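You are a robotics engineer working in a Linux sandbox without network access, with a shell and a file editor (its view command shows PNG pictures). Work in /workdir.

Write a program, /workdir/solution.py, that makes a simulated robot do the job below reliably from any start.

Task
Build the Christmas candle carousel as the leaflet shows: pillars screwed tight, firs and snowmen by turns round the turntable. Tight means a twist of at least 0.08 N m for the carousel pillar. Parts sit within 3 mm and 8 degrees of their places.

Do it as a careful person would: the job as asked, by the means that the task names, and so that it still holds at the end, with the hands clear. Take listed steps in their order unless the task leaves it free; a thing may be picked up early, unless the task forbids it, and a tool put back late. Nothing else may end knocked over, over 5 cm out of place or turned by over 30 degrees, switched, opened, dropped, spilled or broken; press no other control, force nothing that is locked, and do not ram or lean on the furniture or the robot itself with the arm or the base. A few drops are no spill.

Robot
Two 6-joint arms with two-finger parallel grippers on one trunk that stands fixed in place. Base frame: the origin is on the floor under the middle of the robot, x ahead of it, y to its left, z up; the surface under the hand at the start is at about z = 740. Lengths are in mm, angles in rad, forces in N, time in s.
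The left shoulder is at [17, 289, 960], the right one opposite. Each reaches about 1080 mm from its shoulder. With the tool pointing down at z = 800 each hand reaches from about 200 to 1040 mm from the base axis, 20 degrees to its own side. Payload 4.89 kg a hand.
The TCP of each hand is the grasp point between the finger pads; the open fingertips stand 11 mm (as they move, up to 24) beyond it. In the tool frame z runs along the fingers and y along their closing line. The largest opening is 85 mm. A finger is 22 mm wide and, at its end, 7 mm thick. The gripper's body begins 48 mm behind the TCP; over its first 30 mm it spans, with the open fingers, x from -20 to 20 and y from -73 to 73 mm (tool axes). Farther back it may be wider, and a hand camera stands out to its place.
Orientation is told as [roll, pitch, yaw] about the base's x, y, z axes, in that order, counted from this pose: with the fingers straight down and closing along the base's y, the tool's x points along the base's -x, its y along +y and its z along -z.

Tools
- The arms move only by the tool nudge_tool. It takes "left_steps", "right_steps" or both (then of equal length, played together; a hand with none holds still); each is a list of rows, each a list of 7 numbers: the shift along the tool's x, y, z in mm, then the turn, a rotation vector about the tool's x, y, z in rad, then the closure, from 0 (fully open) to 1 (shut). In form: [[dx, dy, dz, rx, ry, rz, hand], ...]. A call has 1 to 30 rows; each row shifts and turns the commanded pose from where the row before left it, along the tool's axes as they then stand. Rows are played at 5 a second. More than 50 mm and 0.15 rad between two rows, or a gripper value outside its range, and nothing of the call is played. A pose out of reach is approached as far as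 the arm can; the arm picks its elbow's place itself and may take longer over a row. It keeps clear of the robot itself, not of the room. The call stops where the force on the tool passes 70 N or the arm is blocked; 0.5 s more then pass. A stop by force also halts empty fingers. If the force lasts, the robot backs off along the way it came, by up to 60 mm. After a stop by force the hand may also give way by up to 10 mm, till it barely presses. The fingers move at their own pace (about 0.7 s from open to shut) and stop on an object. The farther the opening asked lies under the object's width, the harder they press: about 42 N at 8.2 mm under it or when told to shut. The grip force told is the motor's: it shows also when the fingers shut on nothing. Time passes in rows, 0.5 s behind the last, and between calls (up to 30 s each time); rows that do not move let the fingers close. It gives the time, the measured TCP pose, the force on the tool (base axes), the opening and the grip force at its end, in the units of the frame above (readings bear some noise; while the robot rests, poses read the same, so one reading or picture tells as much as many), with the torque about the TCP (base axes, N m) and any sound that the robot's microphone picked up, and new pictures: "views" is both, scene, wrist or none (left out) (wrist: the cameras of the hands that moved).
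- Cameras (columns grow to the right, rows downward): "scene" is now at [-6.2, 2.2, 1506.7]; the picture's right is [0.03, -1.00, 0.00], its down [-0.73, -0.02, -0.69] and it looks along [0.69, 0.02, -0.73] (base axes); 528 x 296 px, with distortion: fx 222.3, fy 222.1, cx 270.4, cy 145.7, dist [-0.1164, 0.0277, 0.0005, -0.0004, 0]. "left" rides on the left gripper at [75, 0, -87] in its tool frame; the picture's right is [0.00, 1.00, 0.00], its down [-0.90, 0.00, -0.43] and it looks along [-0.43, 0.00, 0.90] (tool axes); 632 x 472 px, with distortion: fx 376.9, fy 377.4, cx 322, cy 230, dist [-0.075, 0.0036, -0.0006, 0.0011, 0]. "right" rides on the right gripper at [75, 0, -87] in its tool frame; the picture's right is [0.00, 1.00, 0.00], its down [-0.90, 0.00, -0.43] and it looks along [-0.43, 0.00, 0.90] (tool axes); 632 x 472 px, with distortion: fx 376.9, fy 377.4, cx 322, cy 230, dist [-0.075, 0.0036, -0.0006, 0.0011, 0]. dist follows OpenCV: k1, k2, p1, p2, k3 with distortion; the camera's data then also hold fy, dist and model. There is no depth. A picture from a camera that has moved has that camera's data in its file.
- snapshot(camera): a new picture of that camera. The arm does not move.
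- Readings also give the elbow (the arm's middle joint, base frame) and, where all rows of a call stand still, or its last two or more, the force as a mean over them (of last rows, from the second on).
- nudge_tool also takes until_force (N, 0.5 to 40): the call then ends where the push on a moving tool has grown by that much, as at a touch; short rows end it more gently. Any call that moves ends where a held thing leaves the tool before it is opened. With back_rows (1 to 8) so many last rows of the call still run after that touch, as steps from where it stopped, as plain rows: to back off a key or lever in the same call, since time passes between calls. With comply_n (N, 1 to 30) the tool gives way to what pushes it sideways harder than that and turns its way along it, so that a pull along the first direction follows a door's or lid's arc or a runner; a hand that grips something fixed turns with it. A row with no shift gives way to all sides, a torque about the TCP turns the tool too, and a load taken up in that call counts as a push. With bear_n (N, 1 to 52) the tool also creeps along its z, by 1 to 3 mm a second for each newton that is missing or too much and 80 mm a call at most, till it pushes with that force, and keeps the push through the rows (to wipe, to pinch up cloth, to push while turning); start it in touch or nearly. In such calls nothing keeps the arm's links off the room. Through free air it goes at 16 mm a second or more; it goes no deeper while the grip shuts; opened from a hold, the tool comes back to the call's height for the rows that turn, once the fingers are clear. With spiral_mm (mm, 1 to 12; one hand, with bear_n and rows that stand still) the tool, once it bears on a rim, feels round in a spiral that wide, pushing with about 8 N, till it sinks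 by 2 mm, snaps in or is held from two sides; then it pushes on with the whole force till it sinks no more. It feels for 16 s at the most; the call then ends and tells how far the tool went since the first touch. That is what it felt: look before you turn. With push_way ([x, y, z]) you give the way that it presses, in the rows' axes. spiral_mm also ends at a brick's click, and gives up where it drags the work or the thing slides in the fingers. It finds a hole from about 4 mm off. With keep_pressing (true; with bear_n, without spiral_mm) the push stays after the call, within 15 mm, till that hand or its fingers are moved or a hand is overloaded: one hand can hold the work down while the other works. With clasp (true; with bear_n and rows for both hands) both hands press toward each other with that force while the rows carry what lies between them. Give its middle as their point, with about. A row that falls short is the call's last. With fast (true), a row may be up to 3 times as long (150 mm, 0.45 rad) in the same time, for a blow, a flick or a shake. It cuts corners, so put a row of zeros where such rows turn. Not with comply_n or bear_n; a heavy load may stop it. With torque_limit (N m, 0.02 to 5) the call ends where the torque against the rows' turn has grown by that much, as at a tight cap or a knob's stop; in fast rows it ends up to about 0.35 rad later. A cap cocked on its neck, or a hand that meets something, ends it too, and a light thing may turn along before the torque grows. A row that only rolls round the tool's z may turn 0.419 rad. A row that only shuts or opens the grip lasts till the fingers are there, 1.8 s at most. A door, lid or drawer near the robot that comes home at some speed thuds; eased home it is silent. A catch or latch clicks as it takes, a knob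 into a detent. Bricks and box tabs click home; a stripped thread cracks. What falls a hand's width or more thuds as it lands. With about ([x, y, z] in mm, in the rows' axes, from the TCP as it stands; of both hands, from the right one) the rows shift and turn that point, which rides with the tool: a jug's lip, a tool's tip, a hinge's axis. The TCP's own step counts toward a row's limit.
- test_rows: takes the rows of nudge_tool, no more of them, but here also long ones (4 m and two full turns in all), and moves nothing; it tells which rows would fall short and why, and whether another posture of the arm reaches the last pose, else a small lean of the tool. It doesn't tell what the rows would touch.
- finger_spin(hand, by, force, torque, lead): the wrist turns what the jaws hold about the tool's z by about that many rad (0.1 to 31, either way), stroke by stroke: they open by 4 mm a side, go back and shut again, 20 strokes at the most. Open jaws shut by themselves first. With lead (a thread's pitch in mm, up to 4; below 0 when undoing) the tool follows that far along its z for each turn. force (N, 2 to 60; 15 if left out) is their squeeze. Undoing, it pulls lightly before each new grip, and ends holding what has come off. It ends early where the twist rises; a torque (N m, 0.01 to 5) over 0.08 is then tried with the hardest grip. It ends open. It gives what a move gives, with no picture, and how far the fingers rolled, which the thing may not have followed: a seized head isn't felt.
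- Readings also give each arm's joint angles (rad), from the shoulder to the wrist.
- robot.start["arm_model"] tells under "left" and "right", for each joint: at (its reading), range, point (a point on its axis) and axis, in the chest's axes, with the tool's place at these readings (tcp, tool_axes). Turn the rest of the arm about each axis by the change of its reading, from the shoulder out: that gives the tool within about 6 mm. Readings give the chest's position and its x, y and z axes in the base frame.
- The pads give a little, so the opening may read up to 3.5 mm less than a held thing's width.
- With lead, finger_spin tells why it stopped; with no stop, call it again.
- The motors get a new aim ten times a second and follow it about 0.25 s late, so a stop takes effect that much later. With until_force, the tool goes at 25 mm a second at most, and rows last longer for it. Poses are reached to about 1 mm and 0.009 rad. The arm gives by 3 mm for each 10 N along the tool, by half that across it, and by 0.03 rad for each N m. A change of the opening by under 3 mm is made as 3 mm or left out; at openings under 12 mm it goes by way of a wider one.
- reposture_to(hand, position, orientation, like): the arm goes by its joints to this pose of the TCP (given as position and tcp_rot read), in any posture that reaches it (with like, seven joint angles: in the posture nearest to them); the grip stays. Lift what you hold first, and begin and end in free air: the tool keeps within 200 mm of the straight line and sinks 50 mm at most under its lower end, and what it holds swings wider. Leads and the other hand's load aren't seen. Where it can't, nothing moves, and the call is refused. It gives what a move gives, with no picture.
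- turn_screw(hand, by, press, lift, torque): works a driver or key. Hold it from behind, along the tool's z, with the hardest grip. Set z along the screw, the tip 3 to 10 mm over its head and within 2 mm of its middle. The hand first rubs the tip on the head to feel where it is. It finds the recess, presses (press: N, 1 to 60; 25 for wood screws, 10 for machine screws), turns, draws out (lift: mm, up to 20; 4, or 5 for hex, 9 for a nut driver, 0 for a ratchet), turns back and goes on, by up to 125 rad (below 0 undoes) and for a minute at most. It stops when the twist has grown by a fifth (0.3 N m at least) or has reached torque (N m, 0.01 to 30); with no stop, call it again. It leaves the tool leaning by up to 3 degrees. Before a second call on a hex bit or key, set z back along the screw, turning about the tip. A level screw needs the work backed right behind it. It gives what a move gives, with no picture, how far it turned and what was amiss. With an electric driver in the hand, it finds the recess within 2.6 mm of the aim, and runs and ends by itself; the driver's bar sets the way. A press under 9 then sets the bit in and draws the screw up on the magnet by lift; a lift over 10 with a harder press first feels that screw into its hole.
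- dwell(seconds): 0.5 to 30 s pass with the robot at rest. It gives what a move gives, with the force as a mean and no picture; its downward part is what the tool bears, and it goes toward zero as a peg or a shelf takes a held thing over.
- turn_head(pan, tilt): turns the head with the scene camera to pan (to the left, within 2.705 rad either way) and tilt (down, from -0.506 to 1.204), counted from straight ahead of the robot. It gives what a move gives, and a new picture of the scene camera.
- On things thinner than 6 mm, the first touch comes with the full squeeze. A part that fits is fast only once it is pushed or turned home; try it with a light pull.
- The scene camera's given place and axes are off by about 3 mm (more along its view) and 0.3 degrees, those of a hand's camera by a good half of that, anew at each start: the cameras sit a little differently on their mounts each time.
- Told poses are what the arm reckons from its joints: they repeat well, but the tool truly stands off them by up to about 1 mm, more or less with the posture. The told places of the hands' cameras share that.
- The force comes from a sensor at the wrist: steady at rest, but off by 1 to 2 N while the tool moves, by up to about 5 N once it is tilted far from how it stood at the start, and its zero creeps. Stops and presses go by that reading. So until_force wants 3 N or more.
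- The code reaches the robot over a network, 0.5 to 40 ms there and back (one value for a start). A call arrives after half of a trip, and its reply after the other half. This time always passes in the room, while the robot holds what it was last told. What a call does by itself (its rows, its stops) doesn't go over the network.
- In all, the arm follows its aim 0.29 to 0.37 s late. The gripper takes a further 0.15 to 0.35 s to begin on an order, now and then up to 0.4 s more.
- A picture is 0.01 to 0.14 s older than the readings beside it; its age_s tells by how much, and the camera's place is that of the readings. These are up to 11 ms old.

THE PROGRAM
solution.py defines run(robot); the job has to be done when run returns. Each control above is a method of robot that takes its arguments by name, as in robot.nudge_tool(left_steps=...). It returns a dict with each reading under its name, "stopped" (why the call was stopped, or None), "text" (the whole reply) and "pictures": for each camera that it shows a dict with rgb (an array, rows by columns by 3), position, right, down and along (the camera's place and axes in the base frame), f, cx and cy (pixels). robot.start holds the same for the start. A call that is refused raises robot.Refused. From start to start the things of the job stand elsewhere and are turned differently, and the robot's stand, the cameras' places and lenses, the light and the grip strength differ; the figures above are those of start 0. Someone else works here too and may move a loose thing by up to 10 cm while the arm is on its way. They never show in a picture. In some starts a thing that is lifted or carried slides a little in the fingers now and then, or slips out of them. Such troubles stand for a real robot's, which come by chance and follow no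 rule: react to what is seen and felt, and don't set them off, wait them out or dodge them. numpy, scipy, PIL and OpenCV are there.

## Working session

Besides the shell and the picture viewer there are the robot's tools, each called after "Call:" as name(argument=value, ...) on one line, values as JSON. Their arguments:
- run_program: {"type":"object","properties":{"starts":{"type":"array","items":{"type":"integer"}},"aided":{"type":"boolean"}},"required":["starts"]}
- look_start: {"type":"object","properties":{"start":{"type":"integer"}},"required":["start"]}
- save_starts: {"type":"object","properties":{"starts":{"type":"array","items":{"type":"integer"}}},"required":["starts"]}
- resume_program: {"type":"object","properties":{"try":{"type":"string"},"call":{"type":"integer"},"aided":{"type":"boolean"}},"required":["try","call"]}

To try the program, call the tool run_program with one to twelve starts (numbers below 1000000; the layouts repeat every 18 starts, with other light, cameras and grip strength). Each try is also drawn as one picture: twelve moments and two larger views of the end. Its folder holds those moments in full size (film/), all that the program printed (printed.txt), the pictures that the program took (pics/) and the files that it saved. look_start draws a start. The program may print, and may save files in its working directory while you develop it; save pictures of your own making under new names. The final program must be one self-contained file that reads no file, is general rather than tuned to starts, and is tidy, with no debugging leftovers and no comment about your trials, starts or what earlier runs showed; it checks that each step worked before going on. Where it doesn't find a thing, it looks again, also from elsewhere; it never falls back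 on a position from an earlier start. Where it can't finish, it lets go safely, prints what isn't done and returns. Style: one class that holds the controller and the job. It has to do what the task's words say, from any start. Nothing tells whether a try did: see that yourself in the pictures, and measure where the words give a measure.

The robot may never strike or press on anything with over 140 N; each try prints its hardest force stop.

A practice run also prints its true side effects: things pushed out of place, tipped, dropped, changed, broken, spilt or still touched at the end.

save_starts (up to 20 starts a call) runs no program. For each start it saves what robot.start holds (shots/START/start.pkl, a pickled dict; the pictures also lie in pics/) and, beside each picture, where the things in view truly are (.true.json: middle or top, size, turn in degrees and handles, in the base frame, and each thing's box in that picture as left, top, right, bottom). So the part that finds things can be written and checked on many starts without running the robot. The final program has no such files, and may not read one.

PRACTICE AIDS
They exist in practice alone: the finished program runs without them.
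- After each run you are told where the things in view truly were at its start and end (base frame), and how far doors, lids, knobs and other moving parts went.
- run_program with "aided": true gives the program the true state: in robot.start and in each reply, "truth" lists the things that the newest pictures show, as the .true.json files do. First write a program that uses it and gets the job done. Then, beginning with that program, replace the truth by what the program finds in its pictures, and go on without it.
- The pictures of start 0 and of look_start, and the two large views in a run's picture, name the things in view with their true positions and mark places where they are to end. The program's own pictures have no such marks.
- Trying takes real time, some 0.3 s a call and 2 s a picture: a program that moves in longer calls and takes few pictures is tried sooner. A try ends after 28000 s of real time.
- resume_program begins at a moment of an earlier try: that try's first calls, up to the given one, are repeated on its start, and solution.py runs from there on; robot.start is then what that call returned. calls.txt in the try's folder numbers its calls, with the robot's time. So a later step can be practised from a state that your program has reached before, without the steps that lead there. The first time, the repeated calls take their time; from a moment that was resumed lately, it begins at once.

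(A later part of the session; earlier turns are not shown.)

View /tmp/a.png

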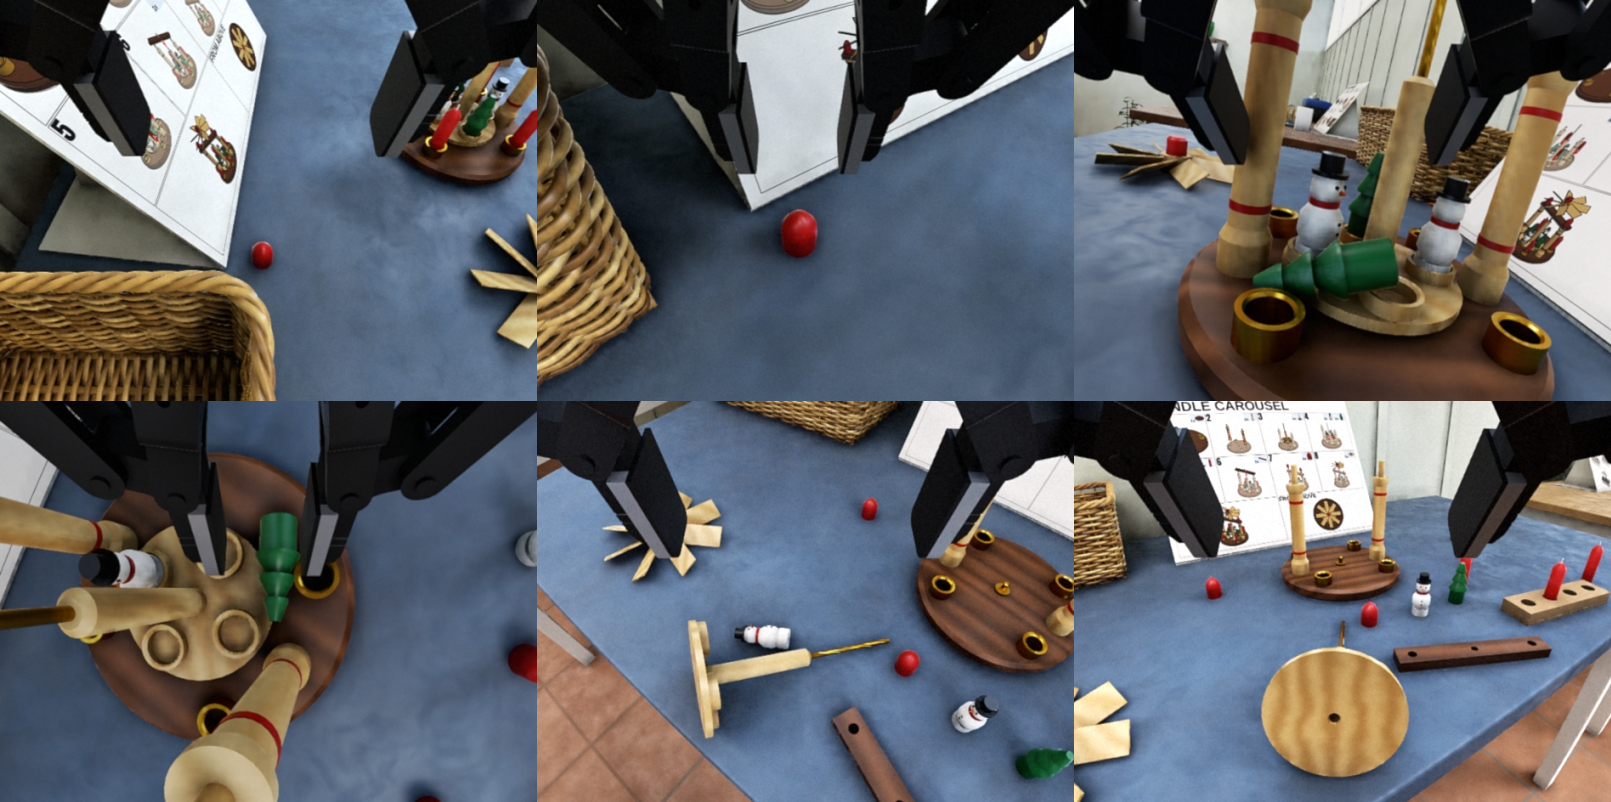

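```bash
cd /workdir && wc -l dev/a_head.py dev/b_class.py dev/c_dbg.py && cat dev/a_head.py | sed -n 1,420p
```

```text
  735 dev/a_head.py
  933 dev/b_class.py
  158 dev/c_dbg.py
 1826 total
"""Builds the Christmas candle carousel in the order of its leaflet.

Lengths are in mm and angles in rad, in the robot's base frame. A hand's pose is (x, y, z, yaw, tilt, bank):
it leans by tilt so that it points along the heading yaw, and the line along which its fingers close slopes by bank.
"""
from contextlib import suppress
from itertools import islice, product
from types import SimpleNamespace as Bag

import cv2
import numpy as np
from scipy import ndimage, optimize, spatial
from scipy.spatial.transform import Rotation

UP = np.array([0.0, 0.0, 1.0])
SIDE = {'left': 1, 'right': -1}
TABLE = 740.0
CELL = 2.5
WIDEST = 85.3
CAMERA = np.array([75.0, 0.0, -87.0])
CLEAR_SIGHT = np.array([-0.284, 0.0, 0.959])
LONGEST_SPAN = 810.0
STUD, CUP, SOCKET = 66.0, 72.0, 32.0
RACK_FLOOR = 4.0
THREAD = 8 * np.pi
TIGHT = 0.1
LONGEST_SLIDE = 16.0
BASE_SHIFT = 30.0
MOST_STEPS, MOST_FAILURES = 80, 7
RAISING_TILTS = (0.8, -0.95, 0.95, 0.65, -1.15)
LAYING_TILTS = (1.57, -1.57, 1.25, -1.25, 1.9, -1.9, 0.9, -0.9, 2.25, -2.25)

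# profile: (radius, height) from foot to top. looks: rings (colour, height, inner and outer radius) that mark the part.
# grip: the height at which it is held, which then lies reach beyond the TCP; width: the opening there.
# lying: the (height, width) of grips for when it has fallen over.
# entry: the height over the table at which its foot meets what takes it; seat: where the foot comes to rest.
PARTS = {
    'base': Bag(count=1, colour='brown', profile=[(91.5, 0), (92, 14), (88, 18)],
                looks=[('brown', 18, 50, 58), ('brown', 18, 84, 88), ('table', 0, 98, 106)],
                grip=26, reach=19, width=24.3, tilts=(0, 0.15)),
    'fan': Bag(count=1, colour='knob', profile=[(10.8, 20), (10.8, 37), (8, 40)],
               looks=[('red', 30, 0, 6), ('red', 38, 0, 5), ('wood', 10, 22, 28), ('table', 0, 84, 90)],
               grip=30, reach=17, width=21.6, tilts=(0.2, 0, 0.35, 0.5), lying=(), entry=211, seat=191),
    'turntable': Bag(count=1, colour='wood',
                     profile=[(46.6, 0), (46.8, 6), (8.2, 6), (8.2, 97), (5, 100), (2.3, 100), (2.3, 189.7)],
                     looks=[('wood', 6, 38, 43), ('wood', 6, 14, 24), ('wood', 50, 0, 4), ('wood', 90, 0, 4),
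                            ('table', 0, 50, 56)],
                     grip=172, reach=5, width=4.7, tilts=(0, 0.15, 0.3, 0.45, 0.6),
                     lying=((80, 16.4), (55, 16.4)), entry=30, seat=21),
    'bridge': Bag(count=1, colour='brown', looks=[('brown', 11, 0, 9)],
                  grip=7, reach=18, width=24.1, tilts=(0, 0.15, 0.3, 0.45, -0.2, -0.4), lying=(), entry=211, seat=143.5),
    'pillar': Bag(count=2, colour='wood',
                  profile=[(12.4, 0), (12.5, 16), (9.5, 22), (9.5, 114), (12, 119), (11.9, 126), (4, 126), (4, 148), (3, 149)],
                  looks=[('wood', 10, 0, 9), ('wood', 50, 0, 6), ('wood', 85, 0, 6), ('wood', 120, 0, 7), ('table', 0, 17, 23)],
                  grip=122.5, reach=5, width=23.8, tilts=(0, 0.15, 0.3, 0.45, 0.6),
                  lying=((72, 19), (96, 19), (48, 19), (122, 23.8), (10, 24.8)), entry=30, seat=22),
    'candle': Bag(count=4, colour='red', profile=[(7.9, 0), (8, 53), (3, 61.5)],
                  looks=[('red', 20, 0, 5), ('red', 32, 0, 5), ('red', 50, 0, 5)],
                  grip=42, reach=12, width=15.6, tilts=(0.1, 0, 0.2, 0.3, 0.4, 0.5, 0.6, -0.2),
                  lying=((36, 15.6), (46, 15.6), (22, 15.6), (10, 15.6)), entry=31, seat=18),
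    'fir': Bag(count=2, colour='green',
               profile=[(9.7, 0), (9.7, 16), (11.8, 17), (7.3, 29), (9.4, 30), (5, 42), (6.5, 43), (2.8, 56)],
               looks=[('green', 8, 0, 6), ('green', 20, 0, 7), ('green', 45, 0, 3), ('table', 0, 15, 20)],
               grip=23, reach=18, width=23.8, tilts=(0.4, 0.5, 0.3, 0.6, 0.2), lying=((19, 23),), entry=33, seat=26),
    'snowman': Bag(count=2, colour='plain',
                   profile=[(9.9, 0), (10, 10), (9.3, 11), (11, 17), (11, 25), (7.2, 30), (7.2, 33), (8.2, 37), (8.2, 41),
                            (6.5, 44), (8.6, 44), (8.6, 46), (5.5, 46), (5.5, 54)],
                   looks=[('plain', 8, 0, 7), ('plain', 22, 0, 8), ('plain', 44, 0, 4), ('table', 0, 14, 22)],
                   grip=23, reach=18, width=21.6, tilts=(0.4, 0.5, 0.3, 0.6, 0.2), lying=((21, 21.6),), entry=33, seat=26),
    'finial': Bag(count=2, colour='red', profile=[(9.9, 0), (9.9, 15), (9, 19.5), (7.2, 23), (3.2, 27.5), (0.5, 28.7)],
                  looks=[('red', 6, 0, 7), ('red', 20, 0, 5), ('table', 0, 14, 19)],
                  grip=14, reach=18, width=19.4, tilts=(0.2, 0, 0.35, 0.5, 0.6), lying=((12, 19.4),), entry=167, seat=155),
}


class Setback(Exception):
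    """A step did not work out."""


# ---- Geometry

def unit(v):
    return v / (np.linalg.norm(v, axis=-1, keepdims=True) + 1e-12)


def dot(a, b):
    return (a * b).sum(-1)


def length(v):
    return np.sqrt(dot(v, v))


def turn(vector):
    return Rotation.from_rotvec(vector).as_matrix()


def turn_of(matrix):
    return Rotation.from_matrix(matrix).as_rotvec()


def heading(angle):
    return np.stack([np.cos(angle), np.sin(angle), np.zeros_like(angle, dtype=float)], -1)


def yaw_of(part):
    return bearing(part.axes[:, 0])


def lean_of(part):
    return np.arccos(np.clip(part.axes[2, 2], -1, 1))


def stands(part):
    return lean_of(part) < 0.1


def long_axis(part):
    return part.axes[:, 0 if part.kind == 'bridge' else 2]


def bearing(vector):
    return np.arctan2(vector[1], vector[0])


def wrap(angle, period=2 * np.pi):
    return (angle + period / 2) % period - period / 2


def circle(radius, count):
    return radius * heading(np.arange(count) * 2 * np.pi / count)


def placed(part, points):
    return part.foot + points @ part.axes.T


def shifted(part, change, pivot):
    """A copy of the part, shifted by change[:3] and turned by change[3:] about the pivot."""
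    spin = turn(change[3:])
    return Bag(kind=part.kind, foot=pivot + spin @ (part.foot - pivot) + change[:3], axes=spin @ part.axes)


def surface_rings(kind):
    """The part's surface as a stack of rings of points, in its own frame."""
    if kind == 'bridge':
        half = np.vstack([np.linspace([-82, -12, 0], [82, -12, 0], 111), np.linspace([82, -12, 0], [82, 12, 0], 17)])
        return np.array([np.vstack([half, -half]) + h * UP for h in np.linspace(0, 12, 9)])
    profile = np.array(PARTS[kind].profile, float)
    steps = [np.linspace(a, b, int(abs(b[1] - a[1]) / 1.2) + 1, endpoint=False) for a, b in zip(profile, profile[1:])]
    count = 48 if profile[:, 0].max() < 20 else 160
    return np.array([circle(r, count) + h * UP for r, h in np.vstack([*steps, profile[-1:]])])


def filling_balls(kind):
    """Balls (x, y, z, radius) that fill the part, in its own frame."""
    if kind == 'bridge':
        return np.array([[x, y, 6, 7.5] for x in np.linspace(-76, 76, 20) for y in (-6, 6)])
    discs = {'base': [(83, 9, 9), (60, 9, 9), (35, 9, 9), (10, 9, 9)], 'turntable': [(41, 6, 6), (22, 6, 6)],
             'fan': [(68, 11, 10), (48, 11, 10), (28, 11, 10)]}.get(kind, [])
    balls = [[*(p + h * UP), size] for radius, h, size in discs for p in circle(radius, int(radius * 0.5))]
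    if kind == 'base':
        return np.array(balls + [[*(p + 20 * UP), 12] for p in circle(CUP, 8)[1::2]])
    radius, height = np.array([(r, h) for r, h in PARTS[kind].profile if r < 20]).T
    for h in np.arange(height[0] + 7, height[-1] - 1, 4.0):
        balls.append([0, 0, h, min(np.interp(h + np.array([-2, 0, 2]), height, radius).max(), height[-1] + 2 - h)])
    return np.array(balls)


RINGS = {kind: surface_rings(kind) for kind in PARTS}
BALLS = {kind: filling_balls(kind) for kind in PARTS}
HOLES = np.array([circle(radius, 24) + [x, 0, 12] for x, radius in ((-STUD, 4.7), (0, 3.5), (STUD, 4.7))])
MIDDLE = {kind: RINGS[kind][..., 2].mean() * UP for kind in PARTS}


def balls_of(part):
    return np.c_[placed(part, BALLS[part.kind][:, :3]), BALLS[part.kind][:, 3]]


def all_balls(parts):
    return np.vstack([np.zeros((0, 4)), *map(balls_of, parts)])


def gap_to(part, balls):
    """How far the part is from the balls, seen from above."""
    own = balls_of(part)
    return (spatial.distance.cdist(own[:, :2], balls[:, :2]) - own[:, 3:] - balls[:, 3]).min()


def middle_of(part):
    return placed(part, MIDDLE[part.kind])


def top_of(part):
    return placed(part, RINGS[part.kind])[..., 2].max()


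def resting(kind, axes, spot):
    """Such a part with its middle over the spot and its lowest point at the spot's height."""
    lowest = min((RINGS[kind] @ axes[2]).min(), 0)
    return Bag(kind=kind, foot=spot - axes @ MIDDLE[kind] * [1, 1, 0] - lowest * UP, axes=axes, place=None)


# ---- The robot's shape and reach

def hand_axes(yaw, tilt, bank=0):
    ahead, level = heading(yaw), heading(yaw + np.pi / 2)
    (c, s), (cb, sb) = ((np.cos(angle)[..., None], np.sin(angle)[..., None]) for angle in (tilt, bank))
    up = cb * UP - sb * level
    return np.stack([-c * ahead - s * up, cb * level + sb * UP, s * ahead - c * up], -1)


def hand_poses(point, in_tool, yaws, tilts, banks=0):
    """The poses that put a point of the tool frame at a point of the room."""
    angles = np.broadcast_arrays(np.atleast_1d(yaws).astype(float), tilts, banks)
    return np.column_stack([point - hand_axes(*angles) @ in_tool, *angles])


def grips_for(part, purpose='mount', banks=(0,)):
    """The ways to hold the part so as to mount, stand or lay it. A grip's tilt is the hand's when the part is upright."""
    spec, lean = PARTS[part.kind], lean_of(part)

    def grip(height, width, tilt, in_tool, rank, offset=0, across=0, bank=0):
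        return Bag(height=height, width=width, tilt=tilt, in_tool=np.array(in_tool, float), rank=rank,
                   offset=offset, across=across, bank=bank)

    if lean < 0.8:
        flat = part.kind == 'bridge'
        offsets = (0,) if not flat else (30, -30) if purpose == 'mount' else (0, 40, -40, 72, -72)
        return [grip(spec.grip, spec.width, tilt, (spec.reach + flat * 11 * np.tan(abs(tilt))) * UP, rank, offset)
                for rank, tilt in enumerate(spec.tilts) for offset in offsets]
    grips = [grip(height, width, tilt, [9 * np.sin(tilt - np.sign(tilt) * lean), 0, 21], rank + number + 8 * abs(bank), bank=bank)
             for rank, tilt in enumerate(LAYING_TILTS if purpose == 'lay' else RAISING_TILTS)
             for number, (height, width) in enumerate(spec.lying) for bank in banks]
    size = RINGS[part.kind][..., 2].max()
    if purpose == 'lay' and spec.lying and size < 65 and abs(lean - np.pi / 2) < 0.5:
        grips += [grip(size / 2, size, tilt, [9 * np.sin(tilt) + aside, 0, finger_tip(size) - 4], 8 + rank + abs(aside),
                       across=across, bank=across * (lean - np.pi / 2))
                  for rank, tilt in enumerate((0, -0.3, 0.3, -0.6, 0.6, 0.85)) for aside in (0, 5, -5) for across in (1, -1)]
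    return grips


def grip_yaws(part, grip):
    """The headings from which a hand can take the part by this grip; a grip across takes a lying part by its ends."""
    axis = long_axis(part)
    if grip.across:
        return np.array([bearing(axis) + grip.across * np.pi / 2])
    yaws = bearing(axis) + np.arange(0, 2 * np.pi, np.pi / 24)
    return yaws[abs(hand_axes(yaws, 0, grip.bank)[..., 1] @ axis) < 0.1]


def grip_poses(part, grip, yaws):
    """The poses in which a hand has the part by this grip."""
    back, _, down = (part.axes.T @ hand_axes(np.atleast_1d(yaws), 0, grip.bank)).T
    point = placed(part, grip.height * UP) + grip.offset * np.sign(back[0])[:, None] * part.axes[:, 0]
    lean = 0 if grip.across else np.arctan2(-back[2], -down[2])
    return hand_poses(point, grip.in_tool, yaws, grip.tilt - lean, grip.bank)


def finger_tip(opening):
    return np.sqrt(57.2 ** 2 - (opening / 2 - 5.2) ** 2) - 33.2


def hand_boxes(opening):
    """Boxes (low and high corner, tool frame) round one finger's four links and round the gripper's body."""
    y, tip = opening / 2, finger_tip(opening)
    wide = 64 + 0.26 * y
    return np.array([[[-11, y, tip - 6], [11, y + 8, tip]],
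                     [[-11.5, y, tip - 34], [11.5, y + 13.5, tip - 6]],
                     [[-14, y, tip - 56], [14, y + 31, tip - 32]],
                     [[-18, y * 0.6, -52], [18, y * 0.65 + 48, max(tip - 54, -50)]],
                     [[-20, -wide, -100], [20, wide, -49]],
                     [[-53, -17, -120], [-20, 17, -83]],
                     [[64, -16, -118], [99, 16, -83]],
                     [[20, -16, -128], [70, 16, -98]]])


def corners(boxes):
    return boxes[:, np.indices((2, 2, 2)).reshape(3, -1).T, np.arange(3)]


def arm_shape(hand, poses):
    """Where the arm's joints are at these poses, and whether it reaches them."""
    axes = hand_axes(*poses.T[3:])
    along = axes[:, :, 2]
    shoulder = np.array([60.0, 420.0 * SIDE[hand], 960.0])
    wrist = poses[:, :3] - 242 * along
    x, y, _ = (wrist - shoulder).T
    azimuth = np.arctan2(y, x) + SIDE[hand] * np.arcsin(134 / np.maximum(np.hypot(x, y), 135))
    ahead, across = heading(azimuth), heading(azimuth + np.pi / 2)
    link = unit(np.cross(along, across))
    knuckle = wrist - 100 * link
    out, rise = dot(knuckle - shoulder, ahead), knuckle[:, 2] - shoulder[2]
    span = np.hypot(out, rise)
    lift = np.arctan2(rise, out) + np.arccos(np.clip((span ** 2 + 425 ** 2 - 392 ** 2) / (2 * 425 * span), -1, 1))
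    elbow = shoulder + 425 * (np.cos(lift)[:, None] * ahead + np.sin(lift)[:, None] * UP)
    forearm = shoulder + out[:, None] * ahead + rise[:, None] * UP
    roll = np.arctan2(dot(axes[:, :, 1], link), -dot(axes[:, :, 0], link))
    tubes = [(wrist + 127 * along, wrist - 28 * along, 41), (wrist, knuckle - 28 * link, 46),
             (knuckle, forearm + 28 * unit(forearm - knuckle), 50), (forearm, elbow, 52)]
    return Bag(axes=axes, azimuth=azimuth, span=span, out=out, rise=rise, tubes=tubes,
               reaches=(span < LONGEST_SPAN) & (span > 250) & (abs(roll) < 2.95) & (abs(dot(along, across)) < 0.85))


def unwound(hand, poses):
    """The same poses, with their yaw counted the way the wrist can get there."""
    poses = np.array(poses, float, ndmin=2)
    azimuth = arm_shape(hand, poses).azimuth
    poses[:, 3] = azimuth + wrap(poses[:, 3] - azimuth)
    return poses


def within_reach(hand, poses):
    """The poses, drawn toward the shoulder where they lie too far out."""
    poses = np.array(poses, float, ndmin=2)
    for _ in range(2):
        arm = arm_shape(hand, poses)
        excess = arm.out - np.sqrt(np.maximum((LONGEST_SPAN - 1) ** 2 - arm.rise ** 2, 0))
        poses[:, :3] -= np.maximum(excess, 0)[:, None] * heading(arm.azimuth)
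    return poses


def raised(poses, height):
    return poses + np.multiply.outer(height, [0, 0, 1, 0, 0, 0])


def clearance(hand, poses, opening, balls, load=None):
    """How far the arm, the hand and its load (balls in the tool frame) stay from the table and the balls; -99 out of reach."""
    arm, boxes = arm_shape(hand, poses), hand_boxes(opening)
    gaps = poses[:, 2] + (arm.axes[:, 2] @ corners(boxes).reshape(-1, 3).T).min(1) - TABLE
    lowest = np.min([np.minimum(start[:, 2], end[:, 2]) - radius for start, end, radius in arm.tubes], axis=0)
    gaps = np.where(arm.reaches & (lowest > TABLE + 12), np.where(gaps < 1, gaps, 4 * gaps), -99)
    for first in range(0, len(poses), 64):
        index = first + np.flatnonzero(arm.reaches[first:first + 64])
        if not len(index):
            continue
        for start, end, radius in arm.tubes:
            start, end = start[index, None], end[index, None]
            ends = np.vstack([start, end])[:, 0]
            near = balls[np.all((balls[:, :3] > ends.min(0) - 110) & (balls[:, :3] < ends.max(0) + 110), axis=1)]
            share = np.clip(dot(near[:, :3] - start, end - start) / dot(end - start, end - start), 0, 1)
            apart = length(near[:, :3] - start - share[..., None] * (end - start)) - near[:, 3] - radius
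            gaps[index] = np.minimum(gaps[index], apart.min(1, initial=60))
        tcp = poses[index, :3]
        near = balls[np.all((balls[:, :2] > tcp[:, :2].min(0) - 190) & (balls[:, :2] < tcp[:, :2].max(0) + 190), axis=1)]
        local = (near[:, :3] - tcp[:, None]) @ arm.axes[index]
        if load is not None and len(near):
            nearest, which = spatial.cKDTree(load[:, :3]).query(local, distance_upper_bound=70)
            apart = nearest - np.r_[load[:, 3], 0][which] - near[:, 3]
            gaps[index] = np.minimum(gaps[index], apart.min(1))
        local[..., 1] = abs(local[..., 1])
        for low, high in boxes:
            apart = length(local - np.clip(local, low, high)) - near[:, 3]
            gaps[index] = np.minimum(gaps[index], apart.min(1, initial=60))
    return gaps


def leg(hand, start, end, step, swing):
    """Poses from just after start to end, at most step and swing apart."""
    change = end - start
    count = int(max(1, np.ceil(length(change[:3]) / step), np.ceil(length(change[3:]) / swing)))
    return within_reach(hand, np.linspace(start, end, count + 1)[1:])


# ---- Pictures

def project(view, points):
    q = (points - view.p) @ view.R
    depth = np.maximum(q[..., 2], 1e-3)
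    x, y = np.clip(q[..., 0] / depth, -1.6, 1.6), np.clip(q[..., 1] / depth, -1.2, 1.2)
    k1, k2, p1, p2, k3 = view.dist
    r = x * x + y * y
    m = 1 + r * (k1 + r * (k2 + r * k3))
    return np.stack([x * m + 2 * p1 * x * y + p2 * (r + 2 * x * x),
                     y * m + p1 * (r + 2 * y * y) + 2 * p2 * x * y], -1) * view.f + view.c


def sample(image, uv):
    """The image's values at these pixels; zero outside it."""
    flat = uv.reshape(-1, 2).astype(np.float32)
    count = len(flat)
    flat = np.vstack([flat, np.zeros((256 - count % 256, 2), np.float32)]).reshape(-1, 256, 2)
    values = cv2.remap(image, flat, None, cv2.INTER_LINEAR).reshape(-1, *image.shape[2:])
    return values[:count].reshape(*uv.shape[:-1], *image.shape[2:])


def chroma(rgb):
    logs = np.log(cv2.GaussianBlur(rgb, (0, 0), 0.7) + 8)
    return logs[..., 0] - logs[..., 1], logs[..., 2] - logs[..., 1]


def colour_masks(rgb):
    u, v = chroma(rgb)
    light = rgb.mean(-1)
    warm = (u - v > 0.2) & (u > -0.1)
    red = (u > 0.62) & (v > -0.33)
    plain = (abs(u) < 0.28) & (v > -0.12) & ~warm & (v - u < np.select([light < 42, light < 82], [1, 0.42], 0.26))
    masks = {'table': (v - u > 0.27) & (v > 0.11) & (light > 22) & ~plain,
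             'red': red,
             'knob': red | ((u > 0.1) & (v > -0.03)),
             'green': (u < -0.3) & (v < 0.04),
             'plain': plain,
             'brown': warm & ~red & (u + v > -0.06),
             'wood': warm & (u + v < -0.1),
             'brass': warm & (u + v < -0.6)}
    return {name: mask.astype(np.float32) for name, mask in masks.items()}


def make_view(picture, error, gains, border=0):
    """A picture with its camera and its colours sorted; they are balanced on the blue table top, away from the border."""
    rgb = picture['rgb'].astype(np.float32)
    u, v = chroma(rgb)
    blue = (v - u > 0.27) & (v > 0.08) & (rgb[..., 2] > 50)
    blue[:, :border] = blue[:, blue.shape[1] - border:] = False
    if blue.sum() > 3000:
        gains = np.array([85, 110, 145], np.float32) / np.median(rgb[blue], axis=0)
    left, _, right = np.linalg.svd(np.array([picture['right'], picture['down'], picture['along']], float).T)
    view = Bag(told_p=np.array(picture['position'], float), told_R=left @ right, dist=np.array(picture['dist'], float),
               f=np.array([picture['f'], picture['fy']]), c=np.array([picture['cx'], picture['cy']]), gains=gains,
               rgb=rgb * gains, masks=colour_masks(rgb * gains), open=np.ones(rgb.shape[:2], np.float32),
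```

```bash
cd /workdir && sed -n 420,740p dev/a_head.py
```

```text
               rgb=rgb * gains, masks=colour_masks(rgb * gains), open=np.ones(rgb.shape[:2], np.float32),
               parts=[])
    return remount(view, error)


def remount(view, error):
    view.p = view.told_p + view.told_R @ error[:3]
    view.R = view.told_R @ turn(error[3:])
    return view


def cover(view, shapes):
    """Mask of the pixels behind convex shapes, each given by its points."""
    mask = np.zeros(view.rgb.shape[:2], np.uint8)
    for points in shapes:
        cv2.fillConvexPoly(mask, cv2.convexHull(np.round(project(view, points) * 16).astype(np.int32)), 1, shift=4)
    return mask


def hide_fingers(view, position, axes, opening):
    finger = corners(hand_boxes(opening)[:4])
    hidden = cover(view, position + np.vstack([finger, finger * [1, -1, 1]]) @ axes.T)
    view.open = 1 - cv2.dilate(hidden, np.ones((11, 11), np.uint8)).astype(np.float32)
    for mask in view.masks.values():
        mask *= view.open


def in_sight(view, part, points):
    """Whether the camera sees these points of the part, past the fingers and the other parts that it knows of."""
    balls = all_balls(other for other in view.parts if other.kind != part.kind or length(other.foot - part.foot) > 25)
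    rays, centres = points - view.p, balls[:, :3] - view.p
    along = unit(rays) @ centres.T
    hidden = (dot(centres, centres) - along ** 2 < balls[:, 3] ** 2) & (along < length(rays)[..., None])
    return ~hidden.any(-1) & (sample(view.open, project(view, points)) > 0.5)


# ---- Finding parts on a map of the table

def table_grid(low, high):
    x, y = np.meshgrid(np.arange(low[0], high[0], CELL), np.arange(low[1], high[1], CELL), indexing='ij')
    return np.stack([x, y, np.full_like(x, TABLE)], -1)


def ring(inner, outer):
    steps = np.arange(-int(outer / CELL), int(outer / CELL) + 1) * CELL
    radius = np.hypot(steps[:, None], steps)
    return ((radius >= inner) & (radius <= outer)).astype(np.uint8)


def smear(image, kernel):
    return cv2.filter2D(image, -1, (kernel / kernel.sum()).astype(np.float32), borderType=cv2.BORDER_CONSTANT)


def bare_table(views, grid):
    return np.max([sample(cv2.erode(view.masks['table'], np.ones((2, 2))), project(view, grid)) for view in views], axis=0)


def agreement(views, points, colour):
    """How well the views agree that these points have this colour, from -1 (table shows there) to 1."""
    votes, seen = 0, 0.2
    for view in views:
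        uv = project(view, points)
        votes = votes + sample(view.masks[colour] - view.masks['table'], uv)
        seen = seen + sample(view.open, uv)
    return (votes / seen).astype(np.float32)


def likeness(kind, views, grid, bare):
    """For each cell, how much it looks like the foot of such a part, and at which yaw."""
    if kind == 'bridge':
        brown, steps = agreement(views, grid + 11 * UP, 'brown'), np.arange(-38, 39) * CELL
        yaws, scores = np.arange(0, np.pi, np.pi / 48), []
        for yaw in yaws:
            along = abs(steps[:, None] * np.cos(yaw) + steps * np.sin(yaw))
            across = abs(steps * np.cos(yaw) - steps[:, None] * np.sin(yaw))
            inside = smear(brown, (along < 80) & (across < 10))
            outside = smear(bare, (along < 92) & (across < 22) & ((along > 86) | (across > 16)))
            scores.append(0.7 * np.minimum(inside, outside + 0.15) + 0.15 * (inside + outside))
        return np.max(scores, axis=0), yaws[np.argmax(scores, axis=0)]
    scores = [smear(1.8 * bare - 0.65 if colour == 'table' else agreement(views, grid + height * UP, colour), ring(inner, outer))
              for colour, height, inner, outer in PARTS[kind].looks]
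    return cv2.GaussianBlur(0.7 * np.min(scores, axis=0) + 0.3 * np.mean(scores, axis=0), (0, 0), 0.7), np.zeros(bare.shape)


def footprint(grid, part, margin):
    balls = balls_of(part)
    apart, which = spatial.cKDTree(balls[:, :2]).query(grid[..., :2], distance_upper_bound=margin + 14)
    return apart - np.r_[balls[:, 3], 0][which] < margin


def stacked_balls(grid, cells, heights, radius):
    """Balls that stand for something unknown over these cells."""
    inner = cv2.erode(cells.astype(np.uint8), ring(0, 7.5))
    rims = [rim[::radius // 2 + 1, 0] for rim in cv2.findContours(inner, cv2.RETR_EXTERNAL, cv2.CHAIN_APPROX_NONE)[0]]
    return np.array([[*grid[i, j, :2], TABLE + h, radius] for rim in rims for j, i in rim for h in heights]).reshape(-1, 4)


# ---- Fitting parts to their edges

def outline(view, part):
    """The part's own points that lie on its outline in this view, and the outline's normals there."""
    stack = placed(part, RINGS[part.kind])
    mask = cover(view, [stack[i:i + 2, ::2].reshape(-1, 3) for i in range(len(stack) - 1)])
    contours = cv2.findContours(mask, cv2.RETR_EXTERNAL, cv2.CHAIN_APPROX_NONE)[0]
    if not contours:
        return np.zeros((0, 3)), np.zeros((0, 2))
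    marks = np.vstack(contours)[::2, 0]
    slope = np.gradient(cv2.GaussianBlur(mask.astype(np.float32), (0, 0), 1.8))
    normals = -unit(np.stack([slope[1], slope[0]], -1)[marks[:, 1], marks[:, 0]])
    uv = project(view, stack.reshape(-1, 3))
    gaps, near = spatial.cKDTree(uv).query(marks, 24)
    outward = np.where(gaps < 3, dot(uv[near] - marks[:, None], normals[:, None]) - 0.1 * gaps, -9)
    points = RINGS[part.kind].reshape(-1, 3)[near[np.arange(len(marks)), outward.argmax(1)]]
    points, normals = points[outward.max(1) > -1.5], normals[outward.max(1) > -1.5]
    if part.kind == 'bridge':
        rims = project(view, placed(part, HOLES))
        points, normals = np.vstack([points, *HOLES]), np.vstack([normals, *unit(rims.mean(1, keepdims=True) - rims)])
    spots = placed(part, points)
    keep = (sample(view.open, project(view, spots) + 3 * normals) > 0.5) & in_sight(view, part, spots)
    return points[keep], normals[keep]


def best_peaks(steps, strength, weight):
    """For each line, the place and the weighted strength of its best peak."""
    middle = strength[:, 1:-1]
    worth = (strength * weight)[:, 1:-1] * (middle >= strength[:, :-2]) * (middle > strength[:, 2:])
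    k, i = worth.argmax(1) + 1, np.arange(len(strength))
    a, b, c = strength[i, k - 1], strength[i, k], strength[i, k + 1]
    return steps[k] + 0.25 * np.clip(0.5 * (a - c) / (a - 2 * b + c - 1e-9), -1, 1), worth.max(1, initial=0)


def colour_edges(view, uv, normals, colour, reach):
    """Where, along each normal, the colour ends; and whether it does."""
    steps = np.arange(-reach - 3, reach + 3.01, 0.25)
    lines = uv[:, None] + steps[:, None] * normals[:, None]
    strength = length(ndimage.gaussian_filter1d(sample(view.rgb, lines), 2.5, axis=1, order=1))
    inside, shown = sample(view.masks[colour], lines), sample(view.open, lines)
    weight = inside[:, :-24] * (1 - (0.7 if colour == 'brown' else 1) * inside[:, 24:]) * shown[:, 24:]
    offset, worth = best_peaks(steps[12:-12], strength[:, 12:-12], weight)
    return uv + offset[:, None] * normals, worth > 1


def robust_solve(misfit, amounts, reach):
    """Least squares that heeds outliers little; the amounts count in standard deviations."""
    def cost(x):
        r = misfit(x) / (0.25 * reach)
        return np.r_[0.5 * np.sign(r) * np.sqrt(np.log1p(r * r)), x]
    return optimize.least_squares(cost, amounts, method='lm').x


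def fit_outline(views, part, freedom, reaches=(10, 5, 2.5), pivot=None, riders=()):
    """The part as it fits its own and its riders' outlines. Each row of freedom is a move (shift, turn) that it may have made."""
    pivot, freedom = part.foot if pivot is None else pivot, np.array(freedom, float)
    amounts = np.zeros(len(freedom))

    def misfit(x):
        change = x @ freedom
        spin = turn(change[3:])
        return np.concatenate([dot(project(v, pivot + change[:3] + p @ spin.T) - e, n) for v, p, n, e in marks])

    for reach in reaches:
        marks, shown = [], 0
        for view, member in product(views, (part, *riders)):
            guess = shifted(member, amounts @ freedom, pivot)
            points, normals = outline(view, guess)
            edges, found = colour_edges(view, project(view, placed(guess, points)), normals, PARTS[member.kind].colour, reach)
            marks.append((view, placed(member, points[found]) - pivot, normals[found], edges[found]))
            shown += len(points)
        amounts = robust_solve(misfit, amounts, reach)
    result = shifted(part, amounts @ freedom, pivot)
    result.shown, result.support = shown, (abs(misfit(amounts)) < 1.3).sum() / (shown + 10)
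    return result


def fit_near_or_far(views, part, freedom, **options):
    """The better of two fits: one for a part that is about where it should be, one for a part that is not."""
    fits = [fit_outline(views, part, freedom, reaches, **options) for reaches in ((8, 5, 2.5), (18, 10, 5, 2.5))]
    return max(fits, key=lambda fit: fit.support)


def cup_rims(state):
    return state[:3] + 31 * UP + CUP * heading(state[3] + np.pi / 4 + np.arange(4) * np.pi / 2)[:, None] + circle(12.15, 40)


def rim_edges(view, base, rims, reach):
    """Where the brass of the cups' rims ends, near where they should be."""
    uv = project(view, rims)
    along = np.roll(uv, -1, 1) - np.roll(uv, 1, 1)
    normals = unit(np.stack([along[..., 1], -along[..., 0]], -1))
    normals = (normals * np.sign(dot(normals, uv - uv.mean(1, keepdims=True)))[..., None]).reshape(-1, 2)
    steps = np.arange(-reach, reach + 0.01, 0.25)
    lines = uv.reshape(-1, 1, 2) + steps[:, None] * normals[:, None]
    fall = -ndimage.gaussian_filter1d(sample(view.rgb[..., 1] - view.rgb[..., 2], lines), 3, axis=1, order=1)
    brass = sample(cv2.dilate(view.masks['brass'], np.ones((3, 3))), lines - 2 * normals[:, None])
    offset, worth = best_peaks(steps, fall, brass * sample(view.open, lines + 2 * normals[:, None]))
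    shown = in_sight(view, base, rims.reshape(-1, 3))
    return uv.reshape(-1, 2) + offset[:, None] * normals, normals, shown & (worth > 2), shown.sum()


def fit_cups(views, base, error, spread, reaches=(10, 5, 3, 2)):
    """The base as it fits its cups' rims. spread: how far its x, y, z, yaw and, if given, the camera's mount may be off."""
    start, amounts = np.r_[base.foot[:2], TABLE, yaw_of(base), error], np.zeros(len(spread))

    def state(x):
        return start + np.r_[x * spread, np.zeros(10 - len(x))]

    def misfit(x):
        rims = cup_rims(state(x)).reshape(-1, 3)
        return np.concatenate([dot(project(remount(v, state(x)[4:]), rims) - e, n)[ok] for v, (e, n, ok, _) in zip(views, marks)])

    for reach in reaches:
        marks = [rim_edges(remount(view, state(amounts)[4:]), base, cup_rims(state(amounts)), reach) for view in views]
        amounts = robust_solve(misfit, amounts, reach)
    found, shown = state(amounts), sum(mark[3] for mark in marks)
    return Bag(kind='base', foot=found[:3], axes=turn(found[3] * UP), error=found[4:], shown=shown,
               support=(abs(misfit(amounts)) < 0.8).sum() / max(shown, 30))


def fit_sockets(view, turntable, shift, swing):
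    """The turntable as it fits the bright rims of its sockets, within shift and swing of where it should be."""
    light = np.log(view.rgb.mean(-1) + 10)
    bands = np.array([circle(radius, 32) for radius in (10.3, 12.2, 14.1)])

    def ridge(moves):
        yaws = yaw_of(turntable) + moves[:, 2:] + np.arange(4) * np.pi / 2
        centres = turntable.foot + 12 * UP + (moves * [1, 1, 0])[:, None] + SOCKET * heading(yaws)
        uv = project(view, centres[:, :, None, None] + bands)
        inner, rim, outer = np.moveaxis(sample(light, uv), 2, 0)
        wood = sample(view.masks['wood'], uv[:, :, 1])
        return ((np.clip(rim - inner, -0.15, 0.15) + np.clip(rim - outer, -0.15, 0.15)) * wood).mean((1, 2))

    steps = np.arange(-shift, shift + 0.1)
    moves = np.array(list(product(steps, steps, np.arange(-swing, swing + 0.01, 0.025))))
    best = moves[ridge(moves).argmax()]
    for size in (0.4, 0.15, 0.05):
        moves = best + np.array(list(product(range(-2, 3), repeat=3))) * [size, size, size / SOCKET]
        best = moves[ridge(moves).argmax()]
    result = shifted(turntable, np.r_[best[:2], 0, 0, 0, best[2]], turntable.foot)
    result.support = ridge(best[None])[0]
    return result


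# ---- Finding parts that have fallen

def unexplained(view, kind, known, table):
    """For each pixel, how much it speaks for a part of this kind other than the known parts, and whether it counts."""
    colour = PARTS[kind].looks[0][0]
    balls = all_balls(part for part in known if any(look[0] == colour for look in PARTS[part.kind].looks))
    sizes = view.f[0] * (balls[:, 3] + 3) / np.maximum((balls[:, :3] - view.p) @ view.R[:, 2], 40)
    taken = np.zeros(view.open.shape, np.float32)
    for (u, v), size in zip(project(view, balls[:, :3]), sizes):
        cv2.circle(taken, (int(u), int(v)), int(size), 1, -1)
    blobs = ndimage.label(view.masks[colour] > taken)[0]
    largest = 5 * np.sort(np.ptp(RINGS[kind], axis=(0, 1)))[1:].prod() * (view.f[0] / (view.p[2] - TABLE)) ** 2
    taken[(np.bincount(blobs.ravel())[blobs] > largest) | (cover(view, [table[::7]]) == 0)] = 1
    votes = view.masks[colour] * (1.3 - taken) - 0.3 * view.open - 0.7 * view.masks['table']
    return cv2.GaussianBlur(np.dstack([votes, view.open]), (0, 0), 1)


def evidence(views, kind, known, table):
    """A function that tells how well the views agree that an unknown part of this kind fills given points."""
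    images = [unexplained(view, kind, known, table) for view in views]

    def rate(points):
        total = sum(sample(image, project(view, points)) for view, image in zip(views, images))
        return total[..., 0] / (total[..., 1] + 0.6)
    return rate


def spread_out(points, apart, count):
    """The first of the points, leaving out those near an earlier one."""
    for _ in range(count):
        if len(points):
            yield points[0]
            points = points[length(points - points[0]) > apart]


def guess_pose(views, kind, known, table, spot):
    """The pose round the spot that best accounts for the part's colour there, found by breeding random poses."""
    views = sorted(views, key=lambda view: length(view.p - spot) + 1000 * (1 - sample(view.open, project(view, spot[None]))[0]))
    rate, chance, count = evidence(views[:5], kind, known, table), np.random.default_rng(0), 2000
    surface = RINGS[kind].reshape(-1, 3) - MIDDLE[kind]
    points = surface[chance.choice(len(surface), 60)]
    leans = np.where(chance.random(count) < 0.7, np.pi / 2 * bool(PARTS[kind].lying), chance.normal(0.8, 0.8, count))
    spins = Rotation.from_euler('ZY', np.c_[chance.uniform(-np.pi, np.pi, count), leans])
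    centres = spot - spins.apply(surface[chance.choice(len(surface), count)] * ([1, 0, 0] if kind == 'bridge' else UP))
    for size in (5, 4, 3, 2, 1.5, 1):
        centres = centres + chance.normal(0, size, (count, 3))
        spins = Rotation.from_rotvec(chance.normal(0, size / length(points).max(), (count, 3))) * spins
        cloud = centres[:, None] + points @ spins.as_matrix().transpose(0, 2, 1)
        ratings = rate(cloud).mean(1) - 0.03 * np.maximum(TABLE - cloud[..., 2].min(1), 0)
        best = np.argsort(-ratings)[np.arange(count) % 50]
        centres, spins = centres[best], spins[best]
    return Bag(kind=kind, foot=centres[0] - spins[0].apply(MIDDLE[kind]), axes=spins[0].as_matrix(), rating=ratings.max())


def fit_freely(views, guess):
    """The part as it fits the views best: upright, lying level or leaning as guessed, either way round."""
    middle, kind, reaches = middle_of(guess), guess.kind, (12, 8, 5, 2.5)
    swing, shifts = 6 / length(RINGS[kind] - MIDDLE[kind]).max(), 5 * np.eye(6)[:3]
    yaw, swivel = turn(bearing(long_axis(guess)) * UP), np.r_[0, 0, 0, swing * UP]
    trials = [(yaw, [swivel * (kind == 'bridge')], 0.04)]
    for flip in (0, np.pi) if PARTS[kind].lying else ():
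        trials.append((yaw @ turn([0, np.pi / 2 + flip, 0]), [swivel], 0.02))
    for flip in (0, np.pi) if kind != 'fan' else ():
        axes = guess.axes @ turn([flip, 0, 0])
        trials.append((axes, np.c_[0 * axes, swing * axes.T][:3 if kind == 'bridge' else 2], 0))
    best = None
    for axes, turns, favour in trials:
        seen = fit_outline(views, Bag(kind=kind, foot=middle - axes @ MIDDLE[kind], axes=axes), [*shifts, *turns], reaches, middle)
        seen.support, seen.place = seen.support + favour, None
        if best is None or seen.support > best.support and (kind != 'bridge' or seen.axes[2, 2] > 0):
            best = seen
    if lean_of(best) < 0.001 and abs(best.foot[2] - TABLE) < 2.5:
        best.foot[2] = TABLE
    return best
```

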